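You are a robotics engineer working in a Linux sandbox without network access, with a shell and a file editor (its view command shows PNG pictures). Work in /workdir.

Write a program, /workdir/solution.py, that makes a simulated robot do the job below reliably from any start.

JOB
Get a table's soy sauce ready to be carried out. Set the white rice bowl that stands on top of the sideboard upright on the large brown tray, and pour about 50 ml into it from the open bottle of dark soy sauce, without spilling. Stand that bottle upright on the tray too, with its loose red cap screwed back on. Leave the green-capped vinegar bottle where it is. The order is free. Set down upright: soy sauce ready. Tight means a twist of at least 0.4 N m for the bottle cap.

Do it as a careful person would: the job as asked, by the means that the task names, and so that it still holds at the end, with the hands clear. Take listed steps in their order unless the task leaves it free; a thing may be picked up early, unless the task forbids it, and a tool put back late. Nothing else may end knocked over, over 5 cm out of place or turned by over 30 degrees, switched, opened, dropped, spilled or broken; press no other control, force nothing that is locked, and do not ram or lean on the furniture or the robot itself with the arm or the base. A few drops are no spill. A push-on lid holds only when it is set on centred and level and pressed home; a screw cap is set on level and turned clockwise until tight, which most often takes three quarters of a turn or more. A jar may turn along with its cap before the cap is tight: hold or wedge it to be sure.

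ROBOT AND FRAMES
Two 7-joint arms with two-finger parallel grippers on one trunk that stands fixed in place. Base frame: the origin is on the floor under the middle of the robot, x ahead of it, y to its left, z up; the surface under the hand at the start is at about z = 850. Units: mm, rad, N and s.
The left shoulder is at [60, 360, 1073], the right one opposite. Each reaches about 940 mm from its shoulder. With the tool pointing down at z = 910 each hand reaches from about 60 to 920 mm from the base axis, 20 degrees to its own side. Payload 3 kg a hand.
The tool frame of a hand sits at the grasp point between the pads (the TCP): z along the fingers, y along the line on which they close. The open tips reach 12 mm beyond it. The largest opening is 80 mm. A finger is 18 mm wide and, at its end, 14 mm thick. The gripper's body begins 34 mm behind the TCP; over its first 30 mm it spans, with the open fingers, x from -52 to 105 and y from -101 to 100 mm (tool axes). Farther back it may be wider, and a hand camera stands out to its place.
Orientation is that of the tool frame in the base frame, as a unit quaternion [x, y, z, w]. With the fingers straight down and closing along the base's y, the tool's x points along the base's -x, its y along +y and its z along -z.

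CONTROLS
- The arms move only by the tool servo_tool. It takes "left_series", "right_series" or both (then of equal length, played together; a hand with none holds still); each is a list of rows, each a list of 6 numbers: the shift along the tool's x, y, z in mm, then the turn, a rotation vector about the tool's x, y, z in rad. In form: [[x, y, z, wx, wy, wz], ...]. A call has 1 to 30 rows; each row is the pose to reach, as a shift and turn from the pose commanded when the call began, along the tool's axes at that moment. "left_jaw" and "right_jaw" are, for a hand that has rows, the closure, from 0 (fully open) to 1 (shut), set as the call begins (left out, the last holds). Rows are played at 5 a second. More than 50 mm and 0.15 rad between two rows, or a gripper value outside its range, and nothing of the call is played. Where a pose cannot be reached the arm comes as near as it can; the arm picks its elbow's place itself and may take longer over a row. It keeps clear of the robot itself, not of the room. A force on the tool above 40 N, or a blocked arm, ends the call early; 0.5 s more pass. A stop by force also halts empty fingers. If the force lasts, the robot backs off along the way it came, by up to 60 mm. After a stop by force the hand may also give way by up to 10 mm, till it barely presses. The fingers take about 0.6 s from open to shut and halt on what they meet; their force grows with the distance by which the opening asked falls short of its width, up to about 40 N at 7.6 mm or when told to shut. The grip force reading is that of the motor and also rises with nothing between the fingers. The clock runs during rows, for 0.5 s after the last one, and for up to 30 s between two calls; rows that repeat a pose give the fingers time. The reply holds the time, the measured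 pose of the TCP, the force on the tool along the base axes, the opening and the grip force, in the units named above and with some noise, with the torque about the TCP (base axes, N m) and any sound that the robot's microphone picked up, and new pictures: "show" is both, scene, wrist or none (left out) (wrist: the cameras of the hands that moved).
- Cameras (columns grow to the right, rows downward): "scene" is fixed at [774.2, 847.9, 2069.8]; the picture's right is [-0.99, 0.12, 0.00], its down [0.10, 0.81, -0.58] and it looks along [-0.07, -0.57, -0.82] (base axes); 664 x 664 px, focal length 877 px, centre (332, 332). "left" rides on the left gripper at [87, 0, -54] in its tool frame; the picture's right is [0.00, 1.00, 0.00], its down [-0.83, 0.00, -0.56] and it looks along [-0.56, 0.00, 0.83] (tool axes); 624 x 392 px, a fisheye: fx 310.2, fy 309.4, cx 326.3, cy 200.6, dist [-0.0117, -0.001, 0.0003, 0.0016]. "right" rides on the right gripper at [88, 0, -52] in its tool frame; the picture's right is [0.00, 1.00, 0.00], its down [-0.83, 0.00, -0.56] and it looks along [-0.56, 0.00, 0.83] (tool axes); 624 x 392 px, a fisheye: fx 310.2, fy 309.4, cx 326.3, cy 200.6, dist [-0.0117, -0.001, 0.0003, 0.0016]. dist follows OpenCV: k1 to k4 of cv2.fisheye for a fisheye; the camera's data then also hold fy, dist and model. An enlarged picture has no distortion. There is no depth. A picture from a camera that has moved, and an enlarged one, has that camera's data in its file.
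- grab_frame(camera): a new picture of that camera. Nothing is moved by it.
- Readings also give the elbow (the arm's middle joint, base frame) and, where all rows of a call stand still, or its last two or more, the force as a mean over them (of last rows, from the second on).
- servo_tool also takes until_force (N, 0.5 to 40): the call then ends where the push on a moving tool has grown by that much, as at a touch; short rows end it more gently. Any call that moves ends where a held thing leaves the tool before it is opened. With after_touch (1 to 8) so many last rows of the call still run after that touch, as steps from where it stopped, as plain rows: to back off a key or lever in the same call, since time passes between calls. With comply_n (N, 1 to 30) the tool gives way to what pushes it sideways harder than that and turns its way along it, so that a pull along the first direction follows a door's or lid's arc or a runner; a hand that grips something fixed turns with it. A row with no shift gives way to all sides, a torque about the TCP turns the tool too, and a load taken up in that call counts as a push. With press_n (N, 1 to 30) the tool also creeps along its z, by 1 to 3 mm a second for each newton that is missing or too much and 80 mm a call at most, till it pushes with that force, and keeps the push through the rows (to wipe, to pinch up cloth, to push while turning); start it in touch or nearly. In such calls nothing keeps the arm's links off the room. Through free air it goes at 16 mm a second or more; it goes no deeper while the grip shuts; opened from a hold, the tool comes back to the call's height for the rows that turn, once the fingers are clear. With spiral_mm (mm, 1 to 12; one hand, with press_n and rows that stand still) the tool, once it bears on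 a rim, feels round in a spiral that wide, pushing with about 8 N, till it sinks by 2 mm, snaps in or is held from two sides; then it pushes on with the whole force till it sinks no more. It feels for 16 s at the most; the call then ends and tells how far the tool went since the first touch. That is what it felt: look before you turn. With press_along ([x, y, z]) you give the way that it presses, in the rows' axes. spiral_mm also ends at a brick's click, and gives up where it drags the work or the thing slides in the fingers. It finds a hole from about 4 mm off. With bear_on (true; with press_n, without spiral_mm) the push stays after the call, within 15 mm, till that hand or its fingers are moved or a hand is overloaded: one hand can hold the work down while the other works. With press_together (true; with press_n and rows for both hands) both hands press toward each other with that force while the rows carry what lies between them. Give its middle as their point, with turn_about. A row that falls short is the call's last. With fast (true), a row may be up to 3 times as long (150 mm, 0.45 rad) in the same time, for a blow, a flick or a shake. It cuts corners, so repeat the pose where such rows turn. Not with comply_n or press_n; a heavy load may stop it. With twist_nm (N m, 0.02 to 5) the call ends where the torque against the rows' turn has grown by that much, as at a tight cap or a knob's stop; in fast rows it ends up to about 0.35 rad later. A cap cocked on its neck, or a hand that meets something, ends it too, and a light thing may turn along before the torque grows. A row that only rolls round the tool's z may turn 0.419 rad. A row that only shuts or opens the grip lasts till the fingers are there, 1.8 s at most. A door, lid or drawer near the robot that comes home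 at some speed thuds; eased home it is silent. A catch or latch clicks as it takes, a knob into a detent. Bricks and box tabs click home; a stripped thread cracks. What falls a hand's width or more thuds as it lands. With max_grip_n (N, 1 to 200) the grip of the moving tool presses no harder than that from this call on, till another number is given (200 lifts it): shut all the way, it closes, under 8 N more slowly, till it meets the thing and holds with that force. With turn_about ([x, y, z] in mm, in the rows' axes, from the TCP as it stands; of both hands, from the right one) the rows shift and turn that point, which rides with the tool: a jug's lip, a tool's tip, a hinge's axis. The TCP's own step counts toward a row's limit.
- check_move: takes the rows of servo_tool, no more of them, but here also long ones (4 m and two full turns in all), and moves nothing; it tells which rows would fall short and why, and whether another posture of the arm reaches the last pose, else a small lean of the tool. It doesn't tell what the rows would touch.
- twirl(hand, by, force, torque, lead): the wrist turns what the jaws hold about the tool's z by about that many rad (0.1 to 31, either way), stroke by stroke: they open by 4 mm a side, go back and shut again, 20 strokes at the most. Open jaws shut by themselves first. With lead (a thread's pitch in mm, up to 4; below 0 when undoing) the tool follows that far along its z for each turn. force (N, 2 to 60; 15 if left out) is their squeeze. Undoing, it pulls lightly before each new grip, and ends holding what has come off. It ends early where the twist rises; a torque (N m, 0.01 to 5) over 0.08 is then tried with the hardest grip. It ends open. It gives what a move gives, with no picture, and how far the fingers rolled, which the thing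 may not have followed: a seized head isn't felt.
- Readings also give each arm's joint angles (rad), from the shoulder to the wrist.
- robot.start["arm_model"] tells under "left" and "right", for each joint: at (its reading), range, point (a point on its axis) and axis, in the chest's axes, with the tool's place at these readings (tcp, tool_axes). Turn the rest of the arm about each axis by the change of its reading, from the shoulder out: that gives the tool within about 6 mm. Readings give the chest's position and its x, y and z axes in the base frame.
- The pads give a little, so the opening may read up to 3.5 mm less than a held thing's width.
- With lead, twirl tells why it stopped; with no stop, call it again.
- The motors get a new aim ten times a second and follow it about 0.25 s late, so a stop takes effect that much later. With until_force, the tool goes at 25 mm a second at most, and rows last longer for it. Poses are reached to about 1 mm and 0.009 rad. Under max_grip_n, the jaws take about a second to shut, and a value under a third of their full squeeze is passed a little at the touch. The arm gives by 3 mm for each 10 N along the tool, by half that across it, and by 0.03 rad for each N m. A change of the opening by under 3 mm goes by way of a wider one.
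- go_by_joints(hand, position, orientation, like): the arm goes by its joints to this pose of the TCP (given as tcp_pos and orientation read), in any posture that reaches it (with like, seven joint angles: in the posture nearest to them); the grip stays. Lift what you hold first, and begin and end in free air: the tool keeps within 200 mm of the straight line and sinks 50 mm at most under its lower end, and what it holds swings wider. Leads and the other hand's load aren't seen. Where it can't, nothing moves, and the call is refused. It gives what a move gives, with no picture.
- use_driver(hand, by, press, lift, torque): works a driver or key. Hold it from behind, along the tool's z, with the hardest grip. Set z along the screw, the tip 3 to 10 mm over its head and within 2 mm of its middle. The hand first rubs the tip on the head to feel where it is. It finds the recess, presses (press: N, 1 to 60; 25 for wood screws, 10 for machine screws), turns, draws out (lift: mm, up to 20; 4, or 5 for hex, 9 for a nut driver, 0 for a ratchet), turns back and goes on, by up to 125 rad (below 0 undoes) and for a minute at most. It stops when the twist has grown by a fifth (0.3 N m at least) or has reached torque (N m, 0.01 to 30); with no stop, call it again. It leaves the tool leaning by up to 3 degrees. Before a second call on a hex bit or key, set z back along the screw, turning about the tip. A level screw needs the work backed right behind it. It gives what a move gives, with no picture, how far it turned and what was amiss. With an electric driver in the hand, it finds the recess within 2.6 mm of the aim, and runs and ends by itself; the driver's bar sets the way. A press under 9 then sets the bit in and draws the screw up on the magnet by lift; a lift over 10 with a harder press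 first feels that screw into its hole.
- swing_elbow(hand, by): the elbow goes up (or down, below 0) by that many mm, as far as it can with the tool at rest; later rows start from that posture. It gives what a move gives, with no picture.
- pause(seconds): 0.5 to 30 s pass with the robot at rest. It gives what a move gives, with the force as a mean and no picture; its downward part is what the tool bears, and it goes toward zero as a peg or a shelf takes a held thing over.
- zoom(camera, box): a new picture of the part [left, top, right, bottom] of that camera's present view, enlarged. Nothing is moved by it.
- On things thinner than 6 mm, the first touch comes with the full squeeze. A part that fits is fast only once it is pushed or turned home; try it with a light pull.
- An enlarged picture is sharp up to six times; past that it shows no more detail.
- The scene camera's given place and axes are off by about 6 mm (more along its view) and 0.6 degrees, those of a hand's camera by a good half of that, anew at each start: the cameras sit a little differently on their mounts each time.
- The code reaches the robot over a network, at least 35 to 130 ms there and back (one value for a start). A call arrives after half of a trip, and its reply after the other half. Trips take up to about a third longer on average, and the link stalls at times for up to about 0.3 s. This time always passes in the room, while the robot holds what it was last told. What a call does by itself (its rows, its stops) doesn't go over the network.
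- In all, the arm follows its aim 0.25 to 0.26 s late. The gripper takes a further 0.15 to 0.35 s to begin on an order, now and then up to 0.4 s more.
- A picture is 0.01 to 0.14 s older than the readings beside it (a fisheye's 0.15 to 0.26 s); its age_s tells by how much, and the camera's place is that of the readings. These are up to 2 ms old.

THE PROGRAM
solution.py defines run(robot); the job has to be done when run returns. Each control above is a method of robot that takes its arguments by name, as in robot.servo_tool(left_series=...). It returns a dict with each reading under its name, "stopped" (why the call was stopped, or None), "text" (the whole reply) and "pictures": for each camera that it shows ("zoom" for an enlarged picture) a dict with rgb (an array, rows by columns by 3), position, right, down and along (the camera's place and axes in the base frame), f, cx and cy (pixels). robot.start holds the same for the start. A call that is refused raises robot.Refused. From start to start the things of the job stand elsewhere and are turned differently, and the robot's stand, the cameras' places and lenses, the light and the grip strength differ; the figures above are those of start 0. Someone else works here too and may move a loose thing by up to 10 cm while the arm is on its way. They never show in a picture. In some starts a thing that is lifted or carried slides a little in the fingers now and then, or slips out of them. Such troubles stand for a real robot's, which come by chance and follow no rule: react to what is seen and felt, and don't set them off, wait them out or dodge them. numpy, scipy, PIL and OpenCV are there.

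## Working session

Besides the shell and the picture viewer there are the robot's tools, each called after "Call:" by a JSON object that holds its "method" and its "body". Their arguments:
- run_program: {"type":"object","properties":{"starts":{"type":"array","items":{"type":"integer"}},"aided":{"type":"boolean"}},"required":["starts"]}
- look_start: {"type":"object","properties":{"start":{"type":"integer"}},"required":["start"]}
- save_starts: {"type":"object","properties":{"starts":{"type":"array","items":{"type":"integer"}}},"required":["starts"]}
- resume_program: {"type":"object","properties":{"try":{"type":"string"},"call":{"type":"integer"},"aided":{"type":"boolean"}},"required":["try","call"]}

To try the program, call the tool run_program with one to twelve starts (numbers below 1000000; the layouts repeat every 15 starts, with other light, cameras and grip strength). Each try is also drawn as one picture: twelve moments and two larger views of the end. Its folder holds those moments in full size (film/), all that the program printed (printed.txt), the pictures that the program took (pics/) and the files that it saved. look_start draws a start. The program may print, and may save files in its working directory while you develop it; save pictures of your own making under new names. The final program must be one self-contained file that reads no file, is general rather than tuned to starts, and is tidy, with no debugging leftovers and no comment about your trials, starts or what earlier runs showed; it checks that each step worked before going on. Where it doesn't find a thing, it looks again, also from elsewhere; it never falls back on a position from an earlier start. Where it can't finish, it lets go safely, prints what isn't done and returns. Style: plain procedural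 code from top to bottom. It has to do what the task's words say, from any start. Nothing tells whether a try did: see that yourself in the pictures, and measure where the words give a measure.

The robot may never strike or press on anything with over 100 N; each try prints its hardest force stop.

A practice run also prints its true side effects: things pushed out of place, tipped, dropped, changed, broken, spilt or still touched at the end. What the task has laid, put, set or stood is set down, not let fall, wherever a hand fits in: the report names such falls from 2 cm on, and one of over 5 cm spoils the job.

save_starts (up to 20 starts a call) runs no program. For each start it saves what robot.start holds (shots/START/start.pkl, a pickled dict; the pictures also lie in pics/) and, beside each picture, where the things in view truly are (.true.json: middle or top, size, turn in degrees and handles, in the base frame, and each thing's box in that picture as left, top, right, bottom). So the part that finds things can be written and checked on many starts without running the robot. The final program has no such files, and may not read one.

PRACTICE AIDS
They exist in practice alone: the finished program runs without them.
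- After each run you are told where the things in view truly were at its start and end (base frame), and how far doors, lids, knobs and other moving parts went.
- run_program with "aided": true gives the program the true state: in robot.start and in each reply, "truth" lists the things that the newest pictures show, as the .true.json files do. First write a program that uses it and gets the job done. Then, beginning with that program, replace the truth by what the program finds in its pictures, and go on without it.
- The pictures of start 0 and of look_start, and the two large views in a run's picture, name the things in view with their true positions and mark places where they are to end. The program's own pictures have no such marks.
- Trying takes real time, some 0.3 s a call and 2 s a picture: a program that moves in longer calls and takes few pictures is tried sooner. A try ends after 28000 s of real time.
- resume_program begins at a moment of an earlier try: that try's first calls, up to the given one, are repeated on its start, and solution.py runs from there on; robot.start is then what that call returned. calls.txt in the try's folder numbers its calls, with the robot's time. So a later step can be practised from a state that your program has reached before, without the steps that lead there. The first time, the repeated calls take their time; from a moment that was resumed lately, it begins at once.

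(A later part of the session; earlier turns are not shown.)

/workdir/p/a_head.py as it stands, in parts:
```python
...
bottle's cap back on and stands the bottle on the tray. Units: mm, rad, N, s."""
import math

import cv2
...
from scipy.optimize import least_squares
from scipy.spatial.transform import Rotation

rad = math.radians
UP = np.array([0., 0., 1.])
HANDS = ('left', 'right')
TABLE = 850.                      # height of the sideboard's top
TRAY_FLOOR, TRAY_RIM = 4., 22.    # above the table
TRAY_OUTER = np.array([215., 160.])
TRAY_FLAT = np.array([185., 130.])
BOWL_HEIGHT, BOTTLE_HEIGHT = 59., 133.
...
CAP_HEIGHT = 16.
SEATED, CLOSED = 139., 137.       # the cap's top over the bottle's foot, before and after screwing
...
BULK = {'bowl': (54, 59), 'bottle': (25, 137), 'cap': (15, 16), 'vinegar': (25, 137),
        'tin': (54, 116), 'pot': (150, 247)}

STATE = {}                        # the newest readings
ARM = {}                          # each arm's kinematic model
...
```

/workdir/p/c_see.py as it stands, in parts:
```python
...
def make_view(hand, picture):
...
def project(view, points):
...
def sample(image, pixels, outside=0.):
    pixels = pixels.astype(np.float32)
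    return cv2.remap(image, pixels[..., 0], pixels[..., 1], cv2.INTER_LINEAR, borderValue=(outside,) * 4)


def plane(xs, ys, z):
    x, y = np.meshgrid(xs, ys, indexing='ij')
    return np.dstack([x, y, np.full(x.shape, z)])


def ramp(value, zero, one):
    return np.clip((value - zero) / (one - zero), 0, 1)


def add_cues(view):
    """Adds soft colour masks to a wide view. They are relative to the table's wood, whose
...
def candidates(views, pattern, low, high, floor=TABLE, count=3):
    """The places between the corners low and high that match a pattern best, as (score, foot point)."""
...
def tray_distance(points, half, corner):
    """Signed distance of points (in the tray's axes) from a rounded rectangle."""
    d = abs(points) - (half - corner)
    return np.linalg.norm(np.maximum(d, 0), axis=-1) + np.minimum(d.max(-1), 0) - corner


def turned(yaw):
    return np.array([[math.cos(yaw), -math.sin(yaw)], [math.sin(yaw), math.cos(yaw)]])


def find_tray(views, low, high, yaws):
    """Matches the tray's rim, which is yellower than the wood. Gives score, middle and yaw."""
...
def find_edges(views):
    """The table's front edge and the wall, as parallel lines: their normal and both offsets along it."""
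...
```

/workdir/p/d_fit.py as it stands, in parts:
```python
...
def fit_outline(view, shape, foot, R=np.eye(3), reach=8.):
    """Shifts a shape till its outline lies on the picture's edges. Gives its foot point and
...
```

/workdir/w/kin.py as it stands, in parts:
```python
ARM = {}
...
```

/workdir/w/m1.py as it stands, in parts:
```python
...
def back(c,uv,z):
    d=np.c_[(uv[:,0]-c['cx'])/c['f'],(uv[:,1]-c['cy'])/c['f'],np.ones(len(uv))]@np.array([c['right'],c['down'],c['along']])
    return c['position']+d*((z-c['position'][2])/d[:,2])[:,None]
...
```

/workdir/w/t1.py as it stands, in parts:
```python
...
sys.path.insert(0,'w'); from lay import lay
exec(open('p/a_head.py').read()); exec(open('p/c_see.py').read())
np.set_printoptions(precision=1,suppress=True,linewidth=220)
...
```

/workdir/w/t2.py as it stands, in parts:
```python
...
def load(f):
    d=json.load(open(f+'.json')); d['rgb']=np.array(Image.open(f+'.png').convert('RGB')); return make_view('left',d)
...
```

View /workdir/w/v.png

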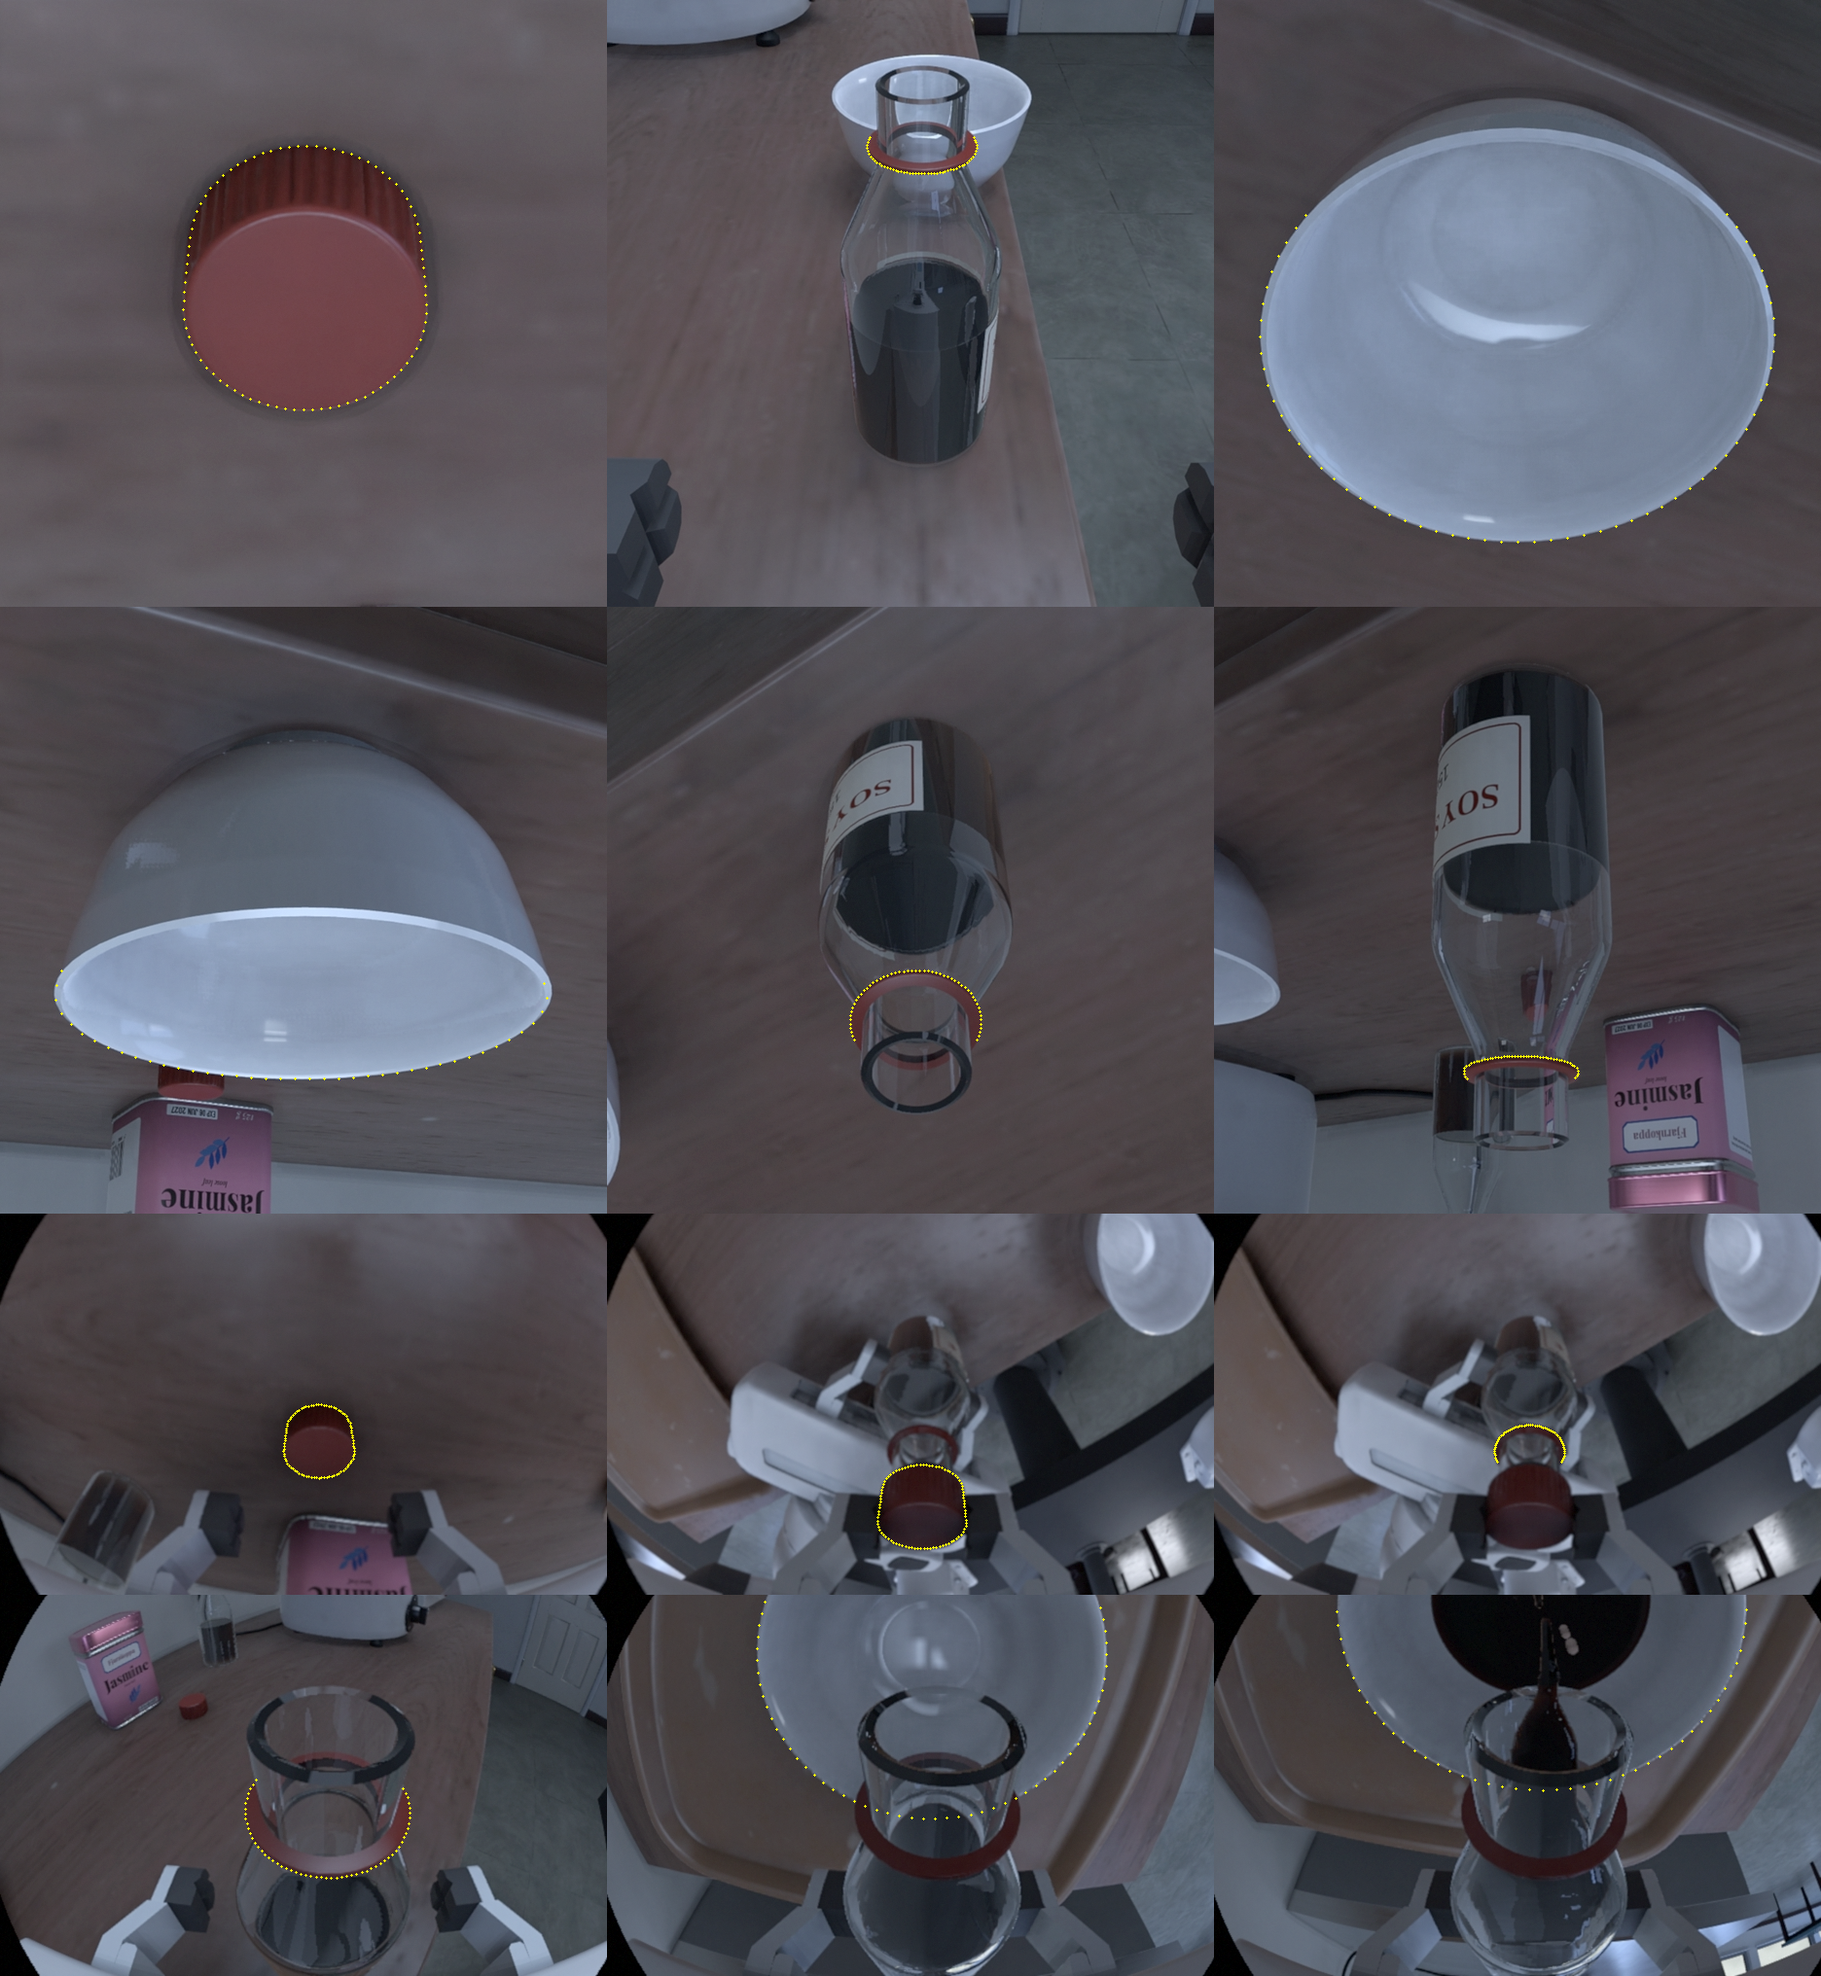

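```bash
cd /workdir; cat > p/b_arm.py <<'EOF'


# ---------------------------------------------------------------- the arms

def read_arms(start):
    axes, origin = np.array(start['chest axes'], float).T, np.array(start['chest position'], float)
    for hand in HANDS:
        model = start['arm_model'][hand]
        axis = np.array(model['axis']) @ axes.T
        axis /= np.linalg.norm(axis, axis=1)[:, None]
        ARM[hand] = dict(at=np.array(model['at']), limits=np.array(model['range']).T, axis=axis,
                         cross=np.array([[[0, -z, y], [z, 0, -x], [-y, x, 0]] for x, y, z in axis]),
                         point=np.array(model['point']) @ axes.T + origin,
                         tcp=axes @ model['tcp'] + origin, tool=axes @ np.array(model['tool_axes']).T)


def forward(hand, q):
    """The tool's place and axes, and each joint's point and axis, at the joint angles q."""
    arm = ARM[hand]
    change = (q - arm['at'])[:, None, None]
    turns = np.eye(3) + np.sin(change) * arm['cross'] + (1 - np.cos(change)) * (arm['cross'] @ arm['cross'])
    R, shift, points, axes = np.eye(3), np.zeros(3), [], []
    for turn, point, axis in zip(turns, arm['point'], arm['axis']):
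        points.append(R @ point + shift)
        axes.append(R @ axis)
        R = R @ turn
        shift = points[-1] - R @ point
    return R @ arm['tcp'] + shift, R @ arm['tool'], np.array(points), np.array(axes)


def rotation(vector):
    return cv2.Rodrigues(np.array(vector, float))[0]


def turn_between(R0, R1):
    """The rotation vector, in base axes, that takes R0 to R1."""
    return cv2.Rodrigues(R1 @ R0.T)[0][:, 0]


def inverse(hand, target, q, margin):
    """Joint angles near q that reach a pose and stay a margin inside their limits, or None."""
    low, high = ARM[hand]['limits'] + [[margin], [-margin]]
    q = np.clip(q, low, high)
    for _ in range(40):
        p, R, points, axes = forward(hand, q)
        error = np.r_[(target[0] - p) / 300, turn_between(R, target[1])]
        if np.linalg.norm(error) < 2e-3:
            return q
        J = np.vstack([np.cross(axes, p - points).T / 300, axes.T])
        for _ in range(2):
            step = J.T @ np.linalg.solve(J @ J.T + 1e-3 * np.eye(6), error)
            J[:, ((q <= low) & (step < 0)) | ((q >= high) & (step > 0))] = 0
        q = np.clip(q + step * min(1, 0.4 / (abs(step).max() + 1e-9)), low, high)
    return None


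def frame(azimuth, pitch):
    """Tool axes with the fingers toward an azimuth and pitched down; the camera is on top."""
    z = np.array([math.cos(azimuth) * math.cos(pitch), math.sin(azimuth) * math.cos(pitch), -math.sin(pitch)])
    x = np.array([math.cos(azimuth) * math.sin(pitch), math.sin(azimuth) * math.sin(pitch), math.cos(pitch)])
    return np.c_[x, np.cross(z, x), z]


def heading(azimuth):
    return np.array([math.cos(azimuth), math.sin(azimuth), 0.])


def posture(hand, target):
    """Joint angles for a pose with the elbow up, or None."""
    if target[1][2, 2] > -0.6:
        return inverse(hand, target, np.array([0.3, 0.4, 0.2, 2.2, 1.4, 1.2, 0.5]), 0.2)
    way = target[0] - ARM[hand]['point'][1]
    swing = math.atan2(way[1], way[0]) * ARM[hand]['axis'][0, 2]
    q = np.array([swing, 0.2, 0., 1.7, 0., 1.2, 0.])
    _, R, _, axes = forward(hand, q)
    q[6] = turn_between(R, target[1]) @ axes[6]
    return inverse(hand, target, q, 0.2)


def between(a, b, share):
    return a[0] + share * (b[0] - a[0]), rotation(share * turn_between(a[1], b[1])) @ a[1]


def steps_needed(a, b, shift, turn):
    return max(1, math.ceil(max(np.linalg.norm(b[0] - a[0]) / shift, np.linalg.norm(turn_between(a[1], b[1])) / turn)))


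def spread(poses):
    """Close poses along the straight legs from one pose to the next."""
    path = [poses[0]]
    for a, b in zip(poses, poses[1:]):
        n = steps_needed(a, b, 20., 0.15)
        path += [between(a, b, (k + 1) / n) for k in range(n)]
    return path
EOF
cat > w/t3.py <<'EOF'
import pickle,time
for f in ('a_head','b_arm'): exec(open(f'p/{f}.py').read())
np.set_printoptions(precision=2,suppress=True,linewidth=220)
S=pickle.load(open('shots/0/start.pkl','rb')); read_arms(S)
for h in HANDS: print(ARM[h]['limits'],ARM[h]['axis'],ARM[h]['point'],ARM[h]['tcp'],sep='\n')
for h,p in (('left',[600,-100,900]),('right',[700,-100,900])):
  for az in range(-180,180,45):
    t0=time.time(); print(h,az,posture(h,(np.array(p,float),frame(rad(az),rad(90)))),'%.0fms'%(1000*(time.time()-t0)))
for p in ([490,28,916],[600,-100,916],[820,-19,916],[734,-139,916],[751,147,916],[545,120,916]):
  for az in range(-135,16,15):
    q=posture('left',(np.array(p,float),frame(rad(az),rad(12))))
    if q is not None: print(p,az,q,forward('left',q)[2][3].round(),forward('left',q)[2][5].round())
EOF
python3 w/t3.py
```

```text
[[-2.86 -1.73 -2.86  0.1  -2.86 -0.58 -3.65]
 [ 2.86  1.73  2.86  3.04  2.86  3.12  2.08]]
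[[ 0.    0.   -1.  ]
 [ 0.06  1.    0.  ]
 [ 0.33 -0.02 -0.95]
 [ 0.15  0.99  0.03]
 [-0.97  0.14  0.18]
 [ 0.14  0.99  0.  ]
 [ 0.    0.    1.  ]]
[[  60.1  360.  1073.2]
 [  60.1  360.  1073.2]
 [ -42.7  366.  1372. ]
 [  34.4  353.8 1398.7]
 [ 422.7  296.3 1412.4]
 [ 422.7  296.3 1412.4]
 [ 509.8  284.  1305.4]]
[ 509.8  284.  1205.4]
[[-2.86 -1.73 -2.86  0.1  -2.86 -0.58 -3.65]
 [ 2.86  1.73  2.86  3.04  2.86  3.12  2.08]]
[[ 0.    0.    1.  ]
 [-0.11  0.99  0.  ]
 [-0.1  -0.01  1.  ]
 [-0.22  0.98 -0.01]
 [ 0.97  0.21 -0.15]
 [-0.21  0.98  0.  ]
 [-0.    0.   -1.  ]]
[[  60.1 -360.  1073.2]
 [  60.1 -360.  1073.2]
 [  29.7 -363.4 1387.7]
 [ 109.8 -345.6 1395.7]
 [ 492.5 -260.5 1419.6]
 [ 492.5 -260.5 1419.6]
 [ 578.5 -241.6 1312.6]]
[ 578.5 -241.6 1212.6]
left -180 [ 0.71  0.68 -0.    1.52 -0.    0.94  0.71] 4ms
left -135 [ 0.71  0.68 -0.    1.52 -0.    0.94  1.49] 2ms
left -90 [ 1.37  0.93 -0.92  1.48  0.79  1.12  1.88] 3ms
left -45 None 23ms
left 0 [ 0.71  0.68 -0.    1.52 -0.    0.94 -2.44] 2ms
left 45 [ 0.71  0.68 -0.    1.52 -0.    0.94 -1.65] 2ms
left 90 [ 0.71  0.68 -0.    1.52 -0.    0.94 -0.87] 2ms
left 135 [ 0.71  0.68 -0.    1.52 -0.    0.94 -0.08] 2ms
right -180 [0.39 0.62 0.   1.62 0.   0.9  0.39] 2ms
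right -135 [ 0.39  0.62  0.    1.62  0.    0.9  -0.4 ] 3ms
right -90 [ 0.39  0.62  0.    1.62  0.    0.9  -1.18] 3ms
right -45 [ 0.39  0.62  0.    1.62  0.    0.9  -1.97] 2ms
right 0 [ 0.39  0.62  0.    1.62  0.    0.9  -2.76] 2ms
right 45 None 21ms
right 90 [ 0.66  0.65 -0.33  1.62  0.25  0.92  1.81] 2ms
right 135 [ 0.39  0.62 -0.    1.62  0.    0.9   1.17] 2ms
[490, 28, 916] -135 [0.19 0.63 0.13 1.86 1.01 1.64 0.61] [ 305.  303. 1281.] [ 587.  196. 1030.]
[490, 28, 916] -120 [0.18 0.51 0.13 2.06 1.23 1.47 0.57] [ 281.  309. 1309.] [ 542.  214. 1031.]
[490, 28, 916] -105 [0.18 0.41 0.14 2.23 1.48 1.32 0.52] [ 256.  313. 1330.] [ 496.  219. 1034.]
[490, 28, 916] -90 [0.18 0.33 0.18 2.37 1.78 1.18 0.44] [ 232.  314. 1347.] [ 453.  214. 1037.]
[490, 28, 916] -75 [0.21 0.26 0.22 2.47 2.13 1.07 0.33] [ 212.  310. 1358.] [ 415.  200. 1041.]
[490, 28, 916] -60 [0.25 0.21 0.26 2.54 2.52 1.   0.19] [ 195.  303. 1365.] [ 383.  180. 1044.]
[600, -100, 916] -135 [0.3  1.08 0.2  1.09 1.03 1.68 0.95] [ 358.  251. 1151.] [ 685.   86. 1009.]
[600, -100, 916] -120 [0.3  0.88 0.18 1.44 1.24 1.42 0.85] [ 338.  260. 1212.] [ 638.   98. 1016.]
[600, -100, 916] -105 [0.31 0.75 0.19 1.67 1.48 1.2  0.76] [ 317.  262. 1250.] [ 591.   98. 1022.]
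[600, -100, 916] -90 [0.33 0.65 0.22 1.83 1.77 1.   0.63] [ 297.  261. 1275.] [ 548.   88. 1028.]
[600, -100, 916] -75 [0.35 0.59 0.26 1.92 2.13 0.84 0.46] [ 282.  258. 1291.] [ 514.   70. 1036.]
[600, -100, 916] -60 [0.39 0.56 0.27 1.95 2.55 0.73 0.22] [ 270.  251. 1298.] [ 491.   50. 1043.]
[820, -19, 916] -90 [0.23 1.24 0.08 0.81 1.43 1.22 1.14] [ 375.  279. 1099.] [740. 176. 995.]
[820, -19, 916] -75 [0.27 1.04 0.09 1.15 1.68 0.94 0.96] [ 361.  270. 1163.] [ 701.  148. 1009.]
[820, -19, 916] -60 [0.31 0.95 0.11 1.28 1.99 0.7  0.77] [ 348.  258. 1189.] [ 672.  114. 1021.]
[820, -19, 916] -45 [0.35 0.93 0.13 1.28 2.4  0.5  0.49] [ 340.  246. 1197.] [ 659.   83. 1035.]
[734, -139, 916] -105 [0.36 1.28 0.15 0.75 1.31 1.29 1.16] [ 361.  233. 1086.] [706.  71. 993.]
[734, -139, 916] -90 [0.38 1.04 0.15 1.15 1.56 1.   0.97] [ 347.  231. 1162.] [ 661.   53. 1007.]
[734, -139, 916] -75 [0.41 0.94 0.18 1.31 1.85 0.75 0.8 ] [ 332.  225. 1193.] [ 624.   28. 1019.]
[734, -139, 916] -60 [0.45 0.9  0.21 1.35 2.25 0.55 0.54] [ 322.  215. 1205.] [ 602.    0. 1033.]
[751, 147, 916] -105 [-0.    1.02  0.03  1.17  1.24  1.63  0.92] [ 373.  358. 1168.] [ 733.  350. 1011.]
[751, 147, 916] -90 [0.03 0.84 0.   1.49 1.44 1.4  0.83] [ 351.  350. 1222.] [ 686.  337. 1017.]
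[751, 147, 916] -75 [0.06 0.72 0.02 1.7  1.68 1.18 0.74] [ 330.  341. 1256.] [ 645.  314. 1023.]
[751, 147, 916] -60 [0.09 0.64 0.06 1.83 1.97 0.98 0.61] [ 313.  333. 1278.] [ 613.  284. 1030.]
[751, 147, 916] -45 [0.13 0.59 0.08 1.9  2.33 0.82 0.44] [ 301.  322. 1290.] [ 593.  252. 1037.]
[545, 120, 916] -135 [0.08 0.71 0.06 1.7  0.9  1.8  0.59] [ 327.  335. 1260.] [ 642.  287. 1030.]
[545, 120, 916] -120 [0.06 0.59 0.04 1.91 1.09 1.63 0.58] [ 304.  341. 1290.] [ 597.  306. 1031.]
[545, 120, 916] -105 [0.06 0.48 0.04 2.11 1.31 1.46 0.55] [ 278.  343. 1315.] [ 549.  312. 1032.]
[545, 120, 916] -90 [0.06 0.38 0.06 2.28 1.57 1.31 0.5 ] [ 254.  343. 1336.] [ 503.  306. 1035.]
[545, 120, 916] -75 [0.08 0.3  0.1  2.41 1.87 1.18 0.42] [ 231.  339. 1351.] [ 463.  290. 1038.]
[545, 120, 916] -60 [0.11 0.24 0.14 2.5  2.22 1.07 0.31] [ 211.  332. 1361.] [ 429.  267. 1041.]
[545, 120, 916] -45 [0.16 0.2  0.17 2.56 2.62 1.   0.17] [ 197.  323. 1367.] [ 404.  240. 1044.]
```

```bash
cd /workdir; python3 - <<'EOF'
s=open('p/b_arm.py').read()
s=s.replace("""    q = np.array([swing, 0.2, 0., 1.7, 0., 1.2, 0.])
    _, R, _, axes = forward(hand, q)
    q[6] = turn_between(R, target[1]) @ axes[6]
""","""    q = np.array([swing, 0.2, 0., 1.7, 0., 1.2, ARM[hand]['limits'][:, 6].mean()])
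    _, R, _, axes = forward(hand, q)
    q[6] += turn_between(R, target[1]) @ axes[6]
""")
open('p/b_arm.py','w').write(s)
s=open('p/a_head.py').read()
s=s[:s.index('STATE = {}')]+'''WANTED = 50.                      # ml of sauce
TIGHT = 0.6                       # N m aimed for on the cap

STATE = {}                        # the newest readings
ARM = {}                          # each arm's kinematic model
WORLD = {}                        # each thing's foot point; the tray's pose; the table's edges
MOUNT = {}                        # each hand camera's offset from its given place, in its own axes
WOOD = {}                         # the table's colour in each hand camera
GRIP = {}                         # the grip that each hand has on a thing, or is about to take
CARRYING = set()                  # the hands that have lifted their thing
DONE = set()                      # what has been achieved so far


class Trouble(Exception):
    """A step could not be done as planned."""
'''
open('p/a_head.py','w').write(s)
EOF
cat > p/e_clear.py <<'EOF'


# ---------------------------------------------------------------- keeping clear of things

def block(xs, ys, zs):
    lines = [np.linspace(a, b, 2 + int(abs(b - a) / 26)) for a, b in (xs, ys, zs)]
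    return np.stack(np.meshgrid(*lines), -1).reshape(-1, 3)


# Points that fill the gripper's body, its mount, the camera and the wrist, in tool axes.
HAND_BODY = np.concatenate([
    block((-20, 20), (-101, 101), (-34, -45)), block((-32, 32), (-101, 101), (-60, -100)),
    block((-40, 40), (-101, 101), (-110, -155)), block((-42, 42), (-42, 42), (-175, -250)),
    block((-52, -29), (-16, 16), (-42, -78)), block((70, 105), (-14, 14), (-36, -72)),
    block((35, 70), (-8, 8), (-55, -90))])


def hand_shape(opening):
    half = opening / 2
    return np.concatenate([HAND_BODY] + [block((-10, 10), (side * half, side * (half + thick)), zs)
                                         for side in (-1, 1) for thick, zs in ((14, (12, -8)), (30, (-20, -34)))])


def loaded_shape(grip):
    radius, height = BULK[grip['name']]
    load = np.array([radius * heading(a) + z * UP for a in np.arange(12) * math.pi / 6 for z in (0, height / 2, height)])
    return np.concatenate([hand_shape(grip['opening']), grip['foot'] + load @ grip['axes'].T])


def arm_balls(hand, q):
    """Centres and radii of balls that cover the forearm (the first six) and the hand."""
    p, R, points, _ = forward(hand, q)
    on_hand = np.array([[0, 0, -207], [0, 60, -125], [0, -60, -125], [0, 60, -65], [0, -60, -65], [87, 0, -54]])
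    return np.r_[np.linspace(points[3], points[5], 6), p + on_hand @ R.T], np.array([62] * 6 + [55, 50, 50, 45, 45, 20])


def in_tray_axes(points):
    middle, yaw = WORLD['tray']
    return (points[..., :2] - middle) @ turned(yaw)


def inside_tray(foot):
    """How far a point lies inside the tray's flat floor; below zero outside it."""
    return -tray_distance(in_tray_axes(foot), TRAY_FLAT, 20.)


def on_floor(point):
    return np.r_[point[:2], TABLE + (TRAY_FLOOR if inside_tray(point) > 0 else 0.)]


def gaps(points, skip=None, hand=None):
    """Each point's distance from the wall, the tray's rim, the things and the other arm."""
    def solid(aside, top):
        above = points[:, 2] - top
        return np.hypot(np.maximum(aside, 0), np.maximum(above, 0)) + np.minimum(np.maximum(aside, above), 0)
    normal, front, wall = WORLD['edges']
    depth = points[:, :2] @ normal
    rim = np.maximum(tray_distance(in_tray_axes(points), TRAY_OUTER, 45.), inside_tray(points))
    found = [wall - depth, solid(rim, TABLE + TRAY_RIM), np.maximum(points[:, 1] - SEEN_Y[0], front - depth)]
    for name, (radius, height) in BULK.items():
        if name != skip and name in WORLD:
            found.append(solid(np.linalg.norm(points[:, :2] - WORLD[name][:2], axis=1) - radius, WORLD[name][2] + height))
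    if hand:
        other = HANDS[hand == 'left']
        found.append((cdist(points, arm_balls(other, joints(other))[0]) - arm_balls(other, joints(other))[1]).min(1))
    return np.min(found, axis=0)


def room(hand, poses, shape, skip=None):
    """The least clearance of a hand's shape on its way through some poses."""
    return gaps(np.concatenate([p + shape @ R.T for p, R in spread(poses)]), skip, hand).min()


def follow(hand, poses, q):
    """The joint angles after moving through some poses from q; None if the arm can't do it."""
    balls = []
    for target in spread(poses)[1:]:
        q = inverse(hand, target, q, 0.08)
        if q is None:
            return None
        balls.append(arm_balls(hand, q)[0][:6])
    return q if gaps(np.concatenate(balls), None, hand).min() > 70 else None


def raised(target, level):
    return np.r_[target[0][:2], max(level, target[0][2])], target[1]


def safe_level(R):
    """The TCP height at which the whole hand is above the bottles."""
    return TABLE + 158 - (hand_shape(80) @ R[2]).min()


def route(hand, start, goal, q, shape, skip):
    """A way up, across and down at the lowest clear level: its three poses and the last joint angles."""
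    for lift in range(0, 280, 20):
        level = max(start[0][2], goal[0][2]) + lift
        up, over = raised(start, level), raised(goal, level)
        if room(hand, [up, over], shape, skip) > 18:
            if room(hand, [over, goal], shape, skip) < 5:
                return None
            q = follow(hand, [start, up, over, goal], q)
            return None if q is None else ([up, over, goal], q)
    return None
EOF
cat > p/f_move.py <<'EOF'


# ---------------------------------------------------------------- moving

def remember(reply):
    STATE.update(reply)
    return reply


def pose(hand):
    return np.array(STATE[hand + '_tcp_pos'], float), Rotation.from_quat(STATE[hand + '_orientation']).as_matrix()


def joints(hand):
    return np.array(STATE[hand + '_joint angles'], float)


def gripping(hand):
    width = GRIP[hand]['width']
    return max(width / 3, width - 5) < STATE[hand + '_width'] < width + 5


def play(robot, hand, poses, **options):
    p0, R0 = pose(hand)
    rows = [np.r_[R0.T @ (p - p0), R0.T @ turn_between(R0, R)].tolist() for p, R in poses]
    reply = remember(robot.servo_tool(**{hand + '_series': rows}, **options))
    if hand in CARRYING and not gripping(hand):
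        CARRYING.remove(hand)
        raise Trouble(f"the {GRIP[hand]['name']} slipped out of the {hand} hand")
    return reply


def glide(robot, hand, goal, within=3., **options):
    """Moves smoothly in a straight line and makes sure that the hand got there."""
    for _ in range(3):
        start = pose(hand)
        if steps_needed(start, goal, within, 0.015) == 1:
            return
        n = steps_needed(start, goal, 26., 0.09) + 2
        if n > 30:
            glide(robot, hand, between(start, goal, 0.5), within, **options)
            return glide(robot, hand, goal, within, **options)
        shares = (1 - np.cos(np.arange(1, n + 1) / n * math.pi)) / 2
        reply = play(robot, hand, [between(start, goal, share) for share in shares], **options)
        if reply['stopped']:
            raise Trouble(f"the {hand} hand was stopped: {reply['stopped']}")
    if steps_needed(pose(hand), goal, 4., 0.03) > 1:
        raise Trouble(f'the {hand} hand fell short of its goal')


def feel_down(robot, hand, depth, force):
    """Sinks slowly till the hand is pushed back. Tells whether it was."""
    p, R = pose(hand)
    return bool(play(robot, hand, [(p - (k + 1) * UP, R) for k in range(depth)], until_force=force)['stopped'])


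def set_jaw(robot, hand, opening):
    remember(robot.servo_tool(**{hand + '_series': [[0.] * 6], hand + '_jaw': 1 - opening / 80}))


def pulled_in(hand, target, level):
    """A pose raised to a level, and drawn toward the shoulder so that it stays in reach."""
    p, R = raised(target, level)
    inward = (ARM[hand]['point'][1] - p) * [1, 1, 0]
    far = np.linalg.norm(inward)
    return p + inward / far * (p[2] - target[0][2]) * 0.5 * ramp(far, 550, 750), R


def fly(robot, hand, goal, q):
    """Takes an empty hand over everything to a pose that is also above everything, into the posture q."""
    glide(robot, hand, raised(pose(hand), safe_level(pose(hand)[1])))
    start, shape = pose(hand), hand_shape(80)
    for level in range(int(TABLE) + 220, int(TABLE) + 480, 40):
        up, over = pulled_in(hand, start, level), pulled_in(hand, goal, level)
        q0, q1 = follow(hand, [start, up], joints(hand)), follow(hand, [goal, over], q)
        if q0 is None or q1 is None or room(hand, [forward(hand, a)[:2] for a in np.linspace(q0, q1, 12)], shape) < 45:
            continue
        glide(robot, hand, up)
        try:
            reply = remember(robot.go_by_joints(hand=hand, position=over[0].tolist(), like=q1.tolist(),
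                                                orientation=Rotation.from_matrix(over[1]).as_quat().tolist()))
        except robot.Refused:
            continue
        if reply['stopped']:
            raise Trouble(f"the {hand} hand was stopped: {reply['stopped']}")
        return glide(robot, hand, goal)
    raise Trouble(f'no way was found for the {hand} arm')


def overlook(robot, hand, x, y, pitch=rad(97)):
    """Takes a hand to a high pose from which its camera sees the table."""
    target = np.array([x, y, TABLE + 410]), frame(math.pi, pitch)
    if steps_needed(pose(hand), target, 3., 0.015) > 1:
        fly(robot, hand, target, posture(hand, target))


def park(robot, hand):
    overlook(robot, hand, 470., 400. if hand == 'left' else -430.)
EOF
cat > p/g_look.py <<'EOF'


# ---------------------------------------------------------------- looking

def wide_view(robot, hand):
    return add_cues(make_view(hand, robot.grab_frame(camera=hand)['pictures'][hand]))


def closer(robot, view, shape, foot):
    """An enlarged view of a shape, unless it is large in the wide view already."""
    radius, height = OUTLINE[shape][0]
    middle = foot + height * UP
    half = int(max(52, (radius + 18) * view['focal'][0] / np.linalg.norm(middle - view['position'])))
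    if half > 130:
        return view
    u, v = np.clip(project(view, middle), half, np.array(view['rgb'].shape[1::-1]) - half).astype(int).tolist()
    reply = robot.zoom(camera=view['hand'], box=[u - half, v - half, u + half, v + half])
    return make_view(view['hand'], reply['pictures']['zoom'])


def shape_of(name):
    return 'closed bottle' if name == 'bottle' and 'cap on' in DONE else name


def search(views, name, low, high):
    """The good matches for a thing, best first, that lie on the table and aren't some other thing."""
    normal, front, wall = WORLD['edges']
    others = [other for other in ('pot', 'tin', 'vinegar', 'bowl') if other != name and other in WORLD]
    return [on_floor(foot) for score, foot in candidates(views, shape_of(name), low, high, count=5)
            if score > 0.4 and front < foot[:2] @ normal < wall
            and all(np.linalg.norm((foot - WORLD[other])[:2]) > BULK[other][0] + 5 for other in others)]


def read_table(views):
    """Finds the table's edges, the tray and all things in some views. Gives the names of what is missing."""
    WORLD.clear()
    WORLD['edges'] = normal, front, wall = find_edges(views)
    low, high = np.array([front - 50, SEEN_Y[0]]), np.array([wall + 50, SEEN_Y[1]])
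    _, middle, yaw = find_tray(views, low, high, np.radians(np.arange(0, 180, 6)))
    score, *WORLD['tray'] = find_tray(views, middle - 20, middle + 20, yaw + np.radians(np.arange(-5, 6)))
    missing = ['tray'] if score < 0.1 else []
    for name in ('pot', 'tin', 'vinegar', 'bowl', 'bottle') + (() if 'cap on' in DONE else ('cap',)):
        found = search(views, name, low, high)
        if found:
            WORLD[name] = found[0]
        else:
            missing.append(name)
    return missing


def survey(robot):
    """Looks over the whole table with both hands; from more places if something isn't found."""
    views = []
    for hand in HANDS:
        park(robot, hand)
        set_jaw(robot, hand, 80)
        views.append(wide_view(robot, hand))
    for places in ((('left', 470., 100.), ('right', 470., -150.)),
                   (('left', 620., 250., rad(72)), ('left', 600., 0., rad(72)), ('right', 600., -200., rad(72)))):
        for hand, *place in places:
            overlook(robot, hand, *place)
            views.append(wide_view(robot, hand))
            park(robot, hand)
        missing = read_table(views)
        if not missing:
            return
    needed = [name for name in missing if name in ('tray', 'bowl', 'bottle', 'cap')]
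    if needed:
        raise Trouble('not found: ' + ', '.join(needed))


def locate(robot, hand, name):
    """Measures a standing thing from near by, also if it has been moved a little."""
    view = wide_view(robot, hand)
    for other in ('tin', 'vinegar'):
        if other in WORLD:
            score, foot = candidates([view], other, WORLD[other][:2] - 110, WORLD[other][:2] + 110, count=1)[0]
            if score > 0.8:
                WORLD[other] = foot
    for guess in search([view], name, WORLD[name][:2] - 130, WORLD[name][:2] + 130)[:2] + [WORLD[name]]:
        foot, share = fit_outline(closer(robot, view, shape_of(name), guess), shape_of(name), guess)
        if share > 0.6 and abs(foot[2] - on_floor(foot)[2]) < 12:
            WORLD[name] = on_floor(foot)
            return foot, view
    raise Trouble(f'the {name} is not standing where it was')


def tray_moved(robot, hand):
    """Looks at the tray again. If it has clearly gone elsewhere, notes that and says so."""
    middle, yaw = WORLD['tray']
    view = wide_view(robot, hand)
    stayed = find_tray([view], middle - 12, middle + 12, yaw + np.radians([-3, 0, 3]))[0]
    score, *tray = find_tray([view], middle - 120, middle + 120, yaw + np.radians(np.arange(-30, 31, 3)))
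    if score < max(0.1, 1.5 * stayed):
        return False
    WORLD['tray'] = tray
    return True


def calibrate(robot, hand, name, azimuth):
    """Finds how a hand's camera sits on its mount, by looking at one thing from three sides."""
    equations, seen = [], []
    for k, turn in enumerate(np.radians([-55, 55, 0])):
        target = WORLD[name] + HOVER * UP, frame(azimuth + turn, rad(90))
        if k == 0:
            q = posture(hand, target)
            if q is None:
                raise Trouble(f'the {hand} hand does not reach over the {name}')
            fly(robot, hand, target, q)
        glide(robot, hand, target)
        foot, view = locate(robot, hand, name)
        equations.append(np.c_[np.eye(3)[:, :2], -view['axes'].T])
        seen.append(foot - on_floor(foot)[2] * UP)
    equations, seen = np.concatenate(equations), np.concatenate(seen)
    solution = np.linalg.lstsq(equations, seen, rcond=None)[0]
    if abs(equations @ solution - seen).max() > 1.5:
        raise Trouble(f'the {name} did not stay put')
    WORLD[name] = on_floor(solution)
    MOUNT[hand] = MOUNT[hand] + solution[2:]
    DONE.add(hand + ' camera')
EOF
cat > p/h_grip.py <<'EOF'


# ---------------------------------------------------------------- picking up and setting down

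def make_grip(name, azimuth, R, offset, way, opening, width, cost):
    """A way to hold a thing. It keeps, in tool axes, the thing's foot point and axes (x toward the
    azimuth) and the way out to where the open hand is clear of it."""
    return dict(name=name, azimuth=azimuth, foot=-R.T @ offset, axes=R.T @ rotation(azimuth * UP), way=R.T @ way,
                opening=opening, width=width, cost=cost)


def rim_grips():
    """Pinches of the bowl's wall from above, leaning like the wall."""
    return [make_grip('bowl', azimuth, frame(azimuth, rad(90)) @ rotation([side * rad(11), 0, 0]),
                      side * 50.2 * heading(azimuth - rad(90)) + 49 * UP, 40 * UP, 40, 3.6, 2 * abs(azimuth - math.pi))
            for azimuth in np.radians(np.arange(0, 360, 15)) for side in (-1, 1)]


def top_grips(name, top, leans):
    """Grips from above on the cap, whether loose or on the bottle."""
    return [make_grip(name, azimuth, frame(azimuth, rad(90 + lean)), (top + abs(lean) / 12) * UP, 35 * UP, 50, 28.6,
                      2 * abs(azimuth - rad(220)) + (15 + abs(lean) / 3 if lean else 0))
            for azimuth in np.radians(np.arange(40, 400, 15)) for lean in leans]


def side_grip(azimuth, pitch, height, beyond, cost=0.):
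    R = frame(azimuth, rad(pitch))
    return make_grip('bottle', azimuth, R, height * UP - beyond * heading(azimuth), -55 * R[:, 2], 80, 48.1,
                     cost + 5 * abs(azimuth + rad(80)))


SIDE_AZIMUTHS = np.radians(np.arange(-140, -19, 7.5))


def pouring_grips():
    return [side_grip(azimuth, *style) for azimuth in SIDE_AZIMUTHS for style in ((12, 66, 2, 0), (19, 69, 3, 12))]


def holding_grips():
    """Low, level grips that leave room above the bottle for the other hand."""
    return [side_grip(azimuth, 3, 59, 4) for azimuth in SIDE_AZIMUTHS if rad(-106) < azimuth < rad(-44)]


def grip_pose(grip, foot, azimuth=None, tilt=0.):
    """The hand's pose when the gripped thing has its foot at a point, faces an azimuth and tilts that way."""
    R = rotation((grip['azimuth'] if azimuth is None else azimuth) * UP) @ rotation([0, tilt, 0]) @ grip['axes'].T
    return foot - R @ grip['foot'], R


def way_out(grip, at):
    """The poses from a grip to above everything."""
    near = at[0] + at[1] @ grip['way'], at[1]
    return [at, near, raised(near, safe_level(at[1]))]


def usable(hand, grips, foot):
    """The grips that can be taken on a thing at a place, roomiest first, with their joint angles."""
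    def score(grip):
        clear = room(hand, way_out(grip, grip_pose(grip, foot)), hand_shape(grip['opening']), grip['name'])
        return min(clear, 30) - grip['cost'] if clear > 5 else None
    scored = [(score(grip), grip) for grip in grips]
    for _, grip in sorted((item for item in scored if item[0] is not None), key=lambda item: -item[0]):
        at = grip_pose(grip, foot)
        q = posture(hand, at)
        if q is not None and follow(hand, way_out(grip, at), q) is not None:
            yield grip, q


def way_to_spot(hand, grip, start, q, spots):
    """The first of some spots to which a gripped thing can be carried and where it can be let go:
    the route, the foot point and the azimuth. A spot is a foot point and an azimuth, or None for any."""
    for foot, azimuth in spots:
        for azimuth in grip['azimuth'] + np.radians([0, 45, -45, 90, -90]) if azimuth is None else [azimuth]:
            at = grip_pose(grip, foot, azimuth)
            if posture(hand, at) is None or room(hand, way_out(grip, at), hand_shape(grip['opening']), grip['name']) < 12:
                continue
            way = route(hand, start, grip_pose(grip, foot + LIFT * UP, azimuth), q, loaded_shape(grip), grip['name'])
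            if way and follow(hand, [way[0][-1]] + way_out(grip, at), way[1]) is not None:
                return way[0], foot, azimuth
    return None


def choose_grip(hand, grips, onward):
    """The best grip after which onward(hand, grip, lifted pose, joint angles) finds a way, or None."""
    foot = WORLD[grips[0]['name']]
    for grip, q in itertools.islice(usable(hand, grips, foot), 12):
        if onward(hand, grip, grip_pose(grip, foot + LIFT * UP), q):
            return grip
    return None


def take(robot, hand, grip):
    """Comes down to a thing, looking at it twice on the way, and shuts the fingers on it."""
    name = grip['name']
    for stage in (2, 1, 0):
        at = grip_pose(grip, WORLD[name])
        way, q = way_out(grip, at), posture(hand, at)
        q = None if q is None else follow(hand, way, q)
        if q is None or room(hand, way, hand_shape(grip['opening']), name) < 2:
            raise Trouble(f'the {name} has to be gripped another way')
        if stage == 2:
            fly(robot, hand, way[2], q)
            set_jaw(robot, hand, grip['opening'])
            locate(robot, hand, name)
        elif stage == 1:
            glide(robot, hand, way[2], within=8.)
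            glide(robot, hand, way[1])
            before = WORLD[name]
            if np.linalg.norm((locate(robot, hand, name)[0] - before)[:2]) > 12:
                raise Trouble(f'the {name} has been moved')
        else:
            GRIP[hand] = dict(grip)
            glide(robot, hand, way[1])
            glide(robot, hand, at, within=0.7, until_force=4.)
    set_jaw(robot, hand, 0)
    if not gripping(hand):
        raise Trouble(f'the {hand} hand missed the {name}')


def pick_up(robot, hand, grip):
    take(robot, hand, grip)
    CARRYING.add(hand)
    p, R = pose(hand)
    glide(robot, hand, (p + LIFT * UP, R))


def check_seat(robot, hand, view=None):
    """Measures where the carried thing sits in the fingers, as it may have slid."""
    grip = GRIP[hand]
    shape = shape_of(grip['name'])
    p, R = pose(hand)
    foot = p + R @ grip['foot']
    view = view or closer(robot, wide_view(robot, hand), shape, foot)
    foot, share = fit_outline(view, shape, foot, R @ grip['axes'], reach=6.)
    if share > 0.5:
        grip['foot'] = R.T @ (foot - p)
    return share > 0.5


def withdraw(robot, hand):
    """Opens the fingers and draws them off the thing."""
    CARRYING.discard(hand)
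    grip = GRIP.pop(hand)
    set_jaw(robot, hand, grip['opening'])
    glide(robot, hand, way_out(grip, pose(hand))[1])


def set_down(robot, hand, spots):
    """Carries the thing to the first fitting spot that spots() names, stands it there and checks that it stands."""
    grip = GRIP[hand]
    for _ in range(3):
        plan = way_to_spot(hand, grip, pose(hand), joints(hand), spots())
        if plan is None:
            raise Trouble(f"no place was found for the {grip['name']}")
        (up, over, _), foot, azimuth = plan
        glide(robot, hand, up)
        glide(robot, hand, over)
        if inside_tray(foot) < 0 or not tray_moved(robot, hand):
            break
    check_seat(robot, hand)
    glide(robot, hand, grip_pose(grip, foot + 14 * UP, azimuth))
    if not feel_down(robot, hand, 24, 3.):
        raise Trouble(f"nothing was felt under the {grip['name']}")
    WORLD[grip['name']] = foot
    withdraw(robot, hand)
    locate(robot, hand, grip['name'])


def move_thing(robot, hand, grips, spots):
    """Picks a thing up and sets it down at one of some spots. Tells whether this hand could."""
    places = spots()
    grip = choose_grip(hand, grips, lambda *state: way_to_spot(*state, places))
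    if grip:
        pick_up(robot, hand, grip)
        set_down(robot, hand, spots)
    return bool(grip)


def ranked_places(cost, apart=35.):
    """Foot points all over the table, cheapest first and some way apart. Those that cost inf are left out."""
    normal, front, wall = WORLD['edges']
    points = plane(np.arange(front - 50, wall, 10.), np.arange(*SEEN_Y, 10.), TABLE).reshape(-1, 3)
    costs = cost(points)
    while np.isfinite(costs.min()):
        best = points[costs.argmin()]
        yield on_floor(best)
        costs[np.linalg.norm(points - best, axis=1) < apart] = np.inf


def table_places(name, ideal, space):
    """Free places for a thing on the bare table, near an ideal point and with some space round them if possible."""
    def cost(points):
        normal, front, _ = WORLD['edges']
        free = gaps(points, name) - BULK[name][0]
        fits = (free > 20) & (inside_tray(points) < 0) & (points[:, :2] @ normal > front + BULK[name][0] + 30)
        return np.where(fits, np.linalg.norm(points[:, :2] - ideal, axis=1) + 4 * np.maximum(space - free, 0), np.inf)
    return ranked_places(cost)


def tray_places(name, ideal):
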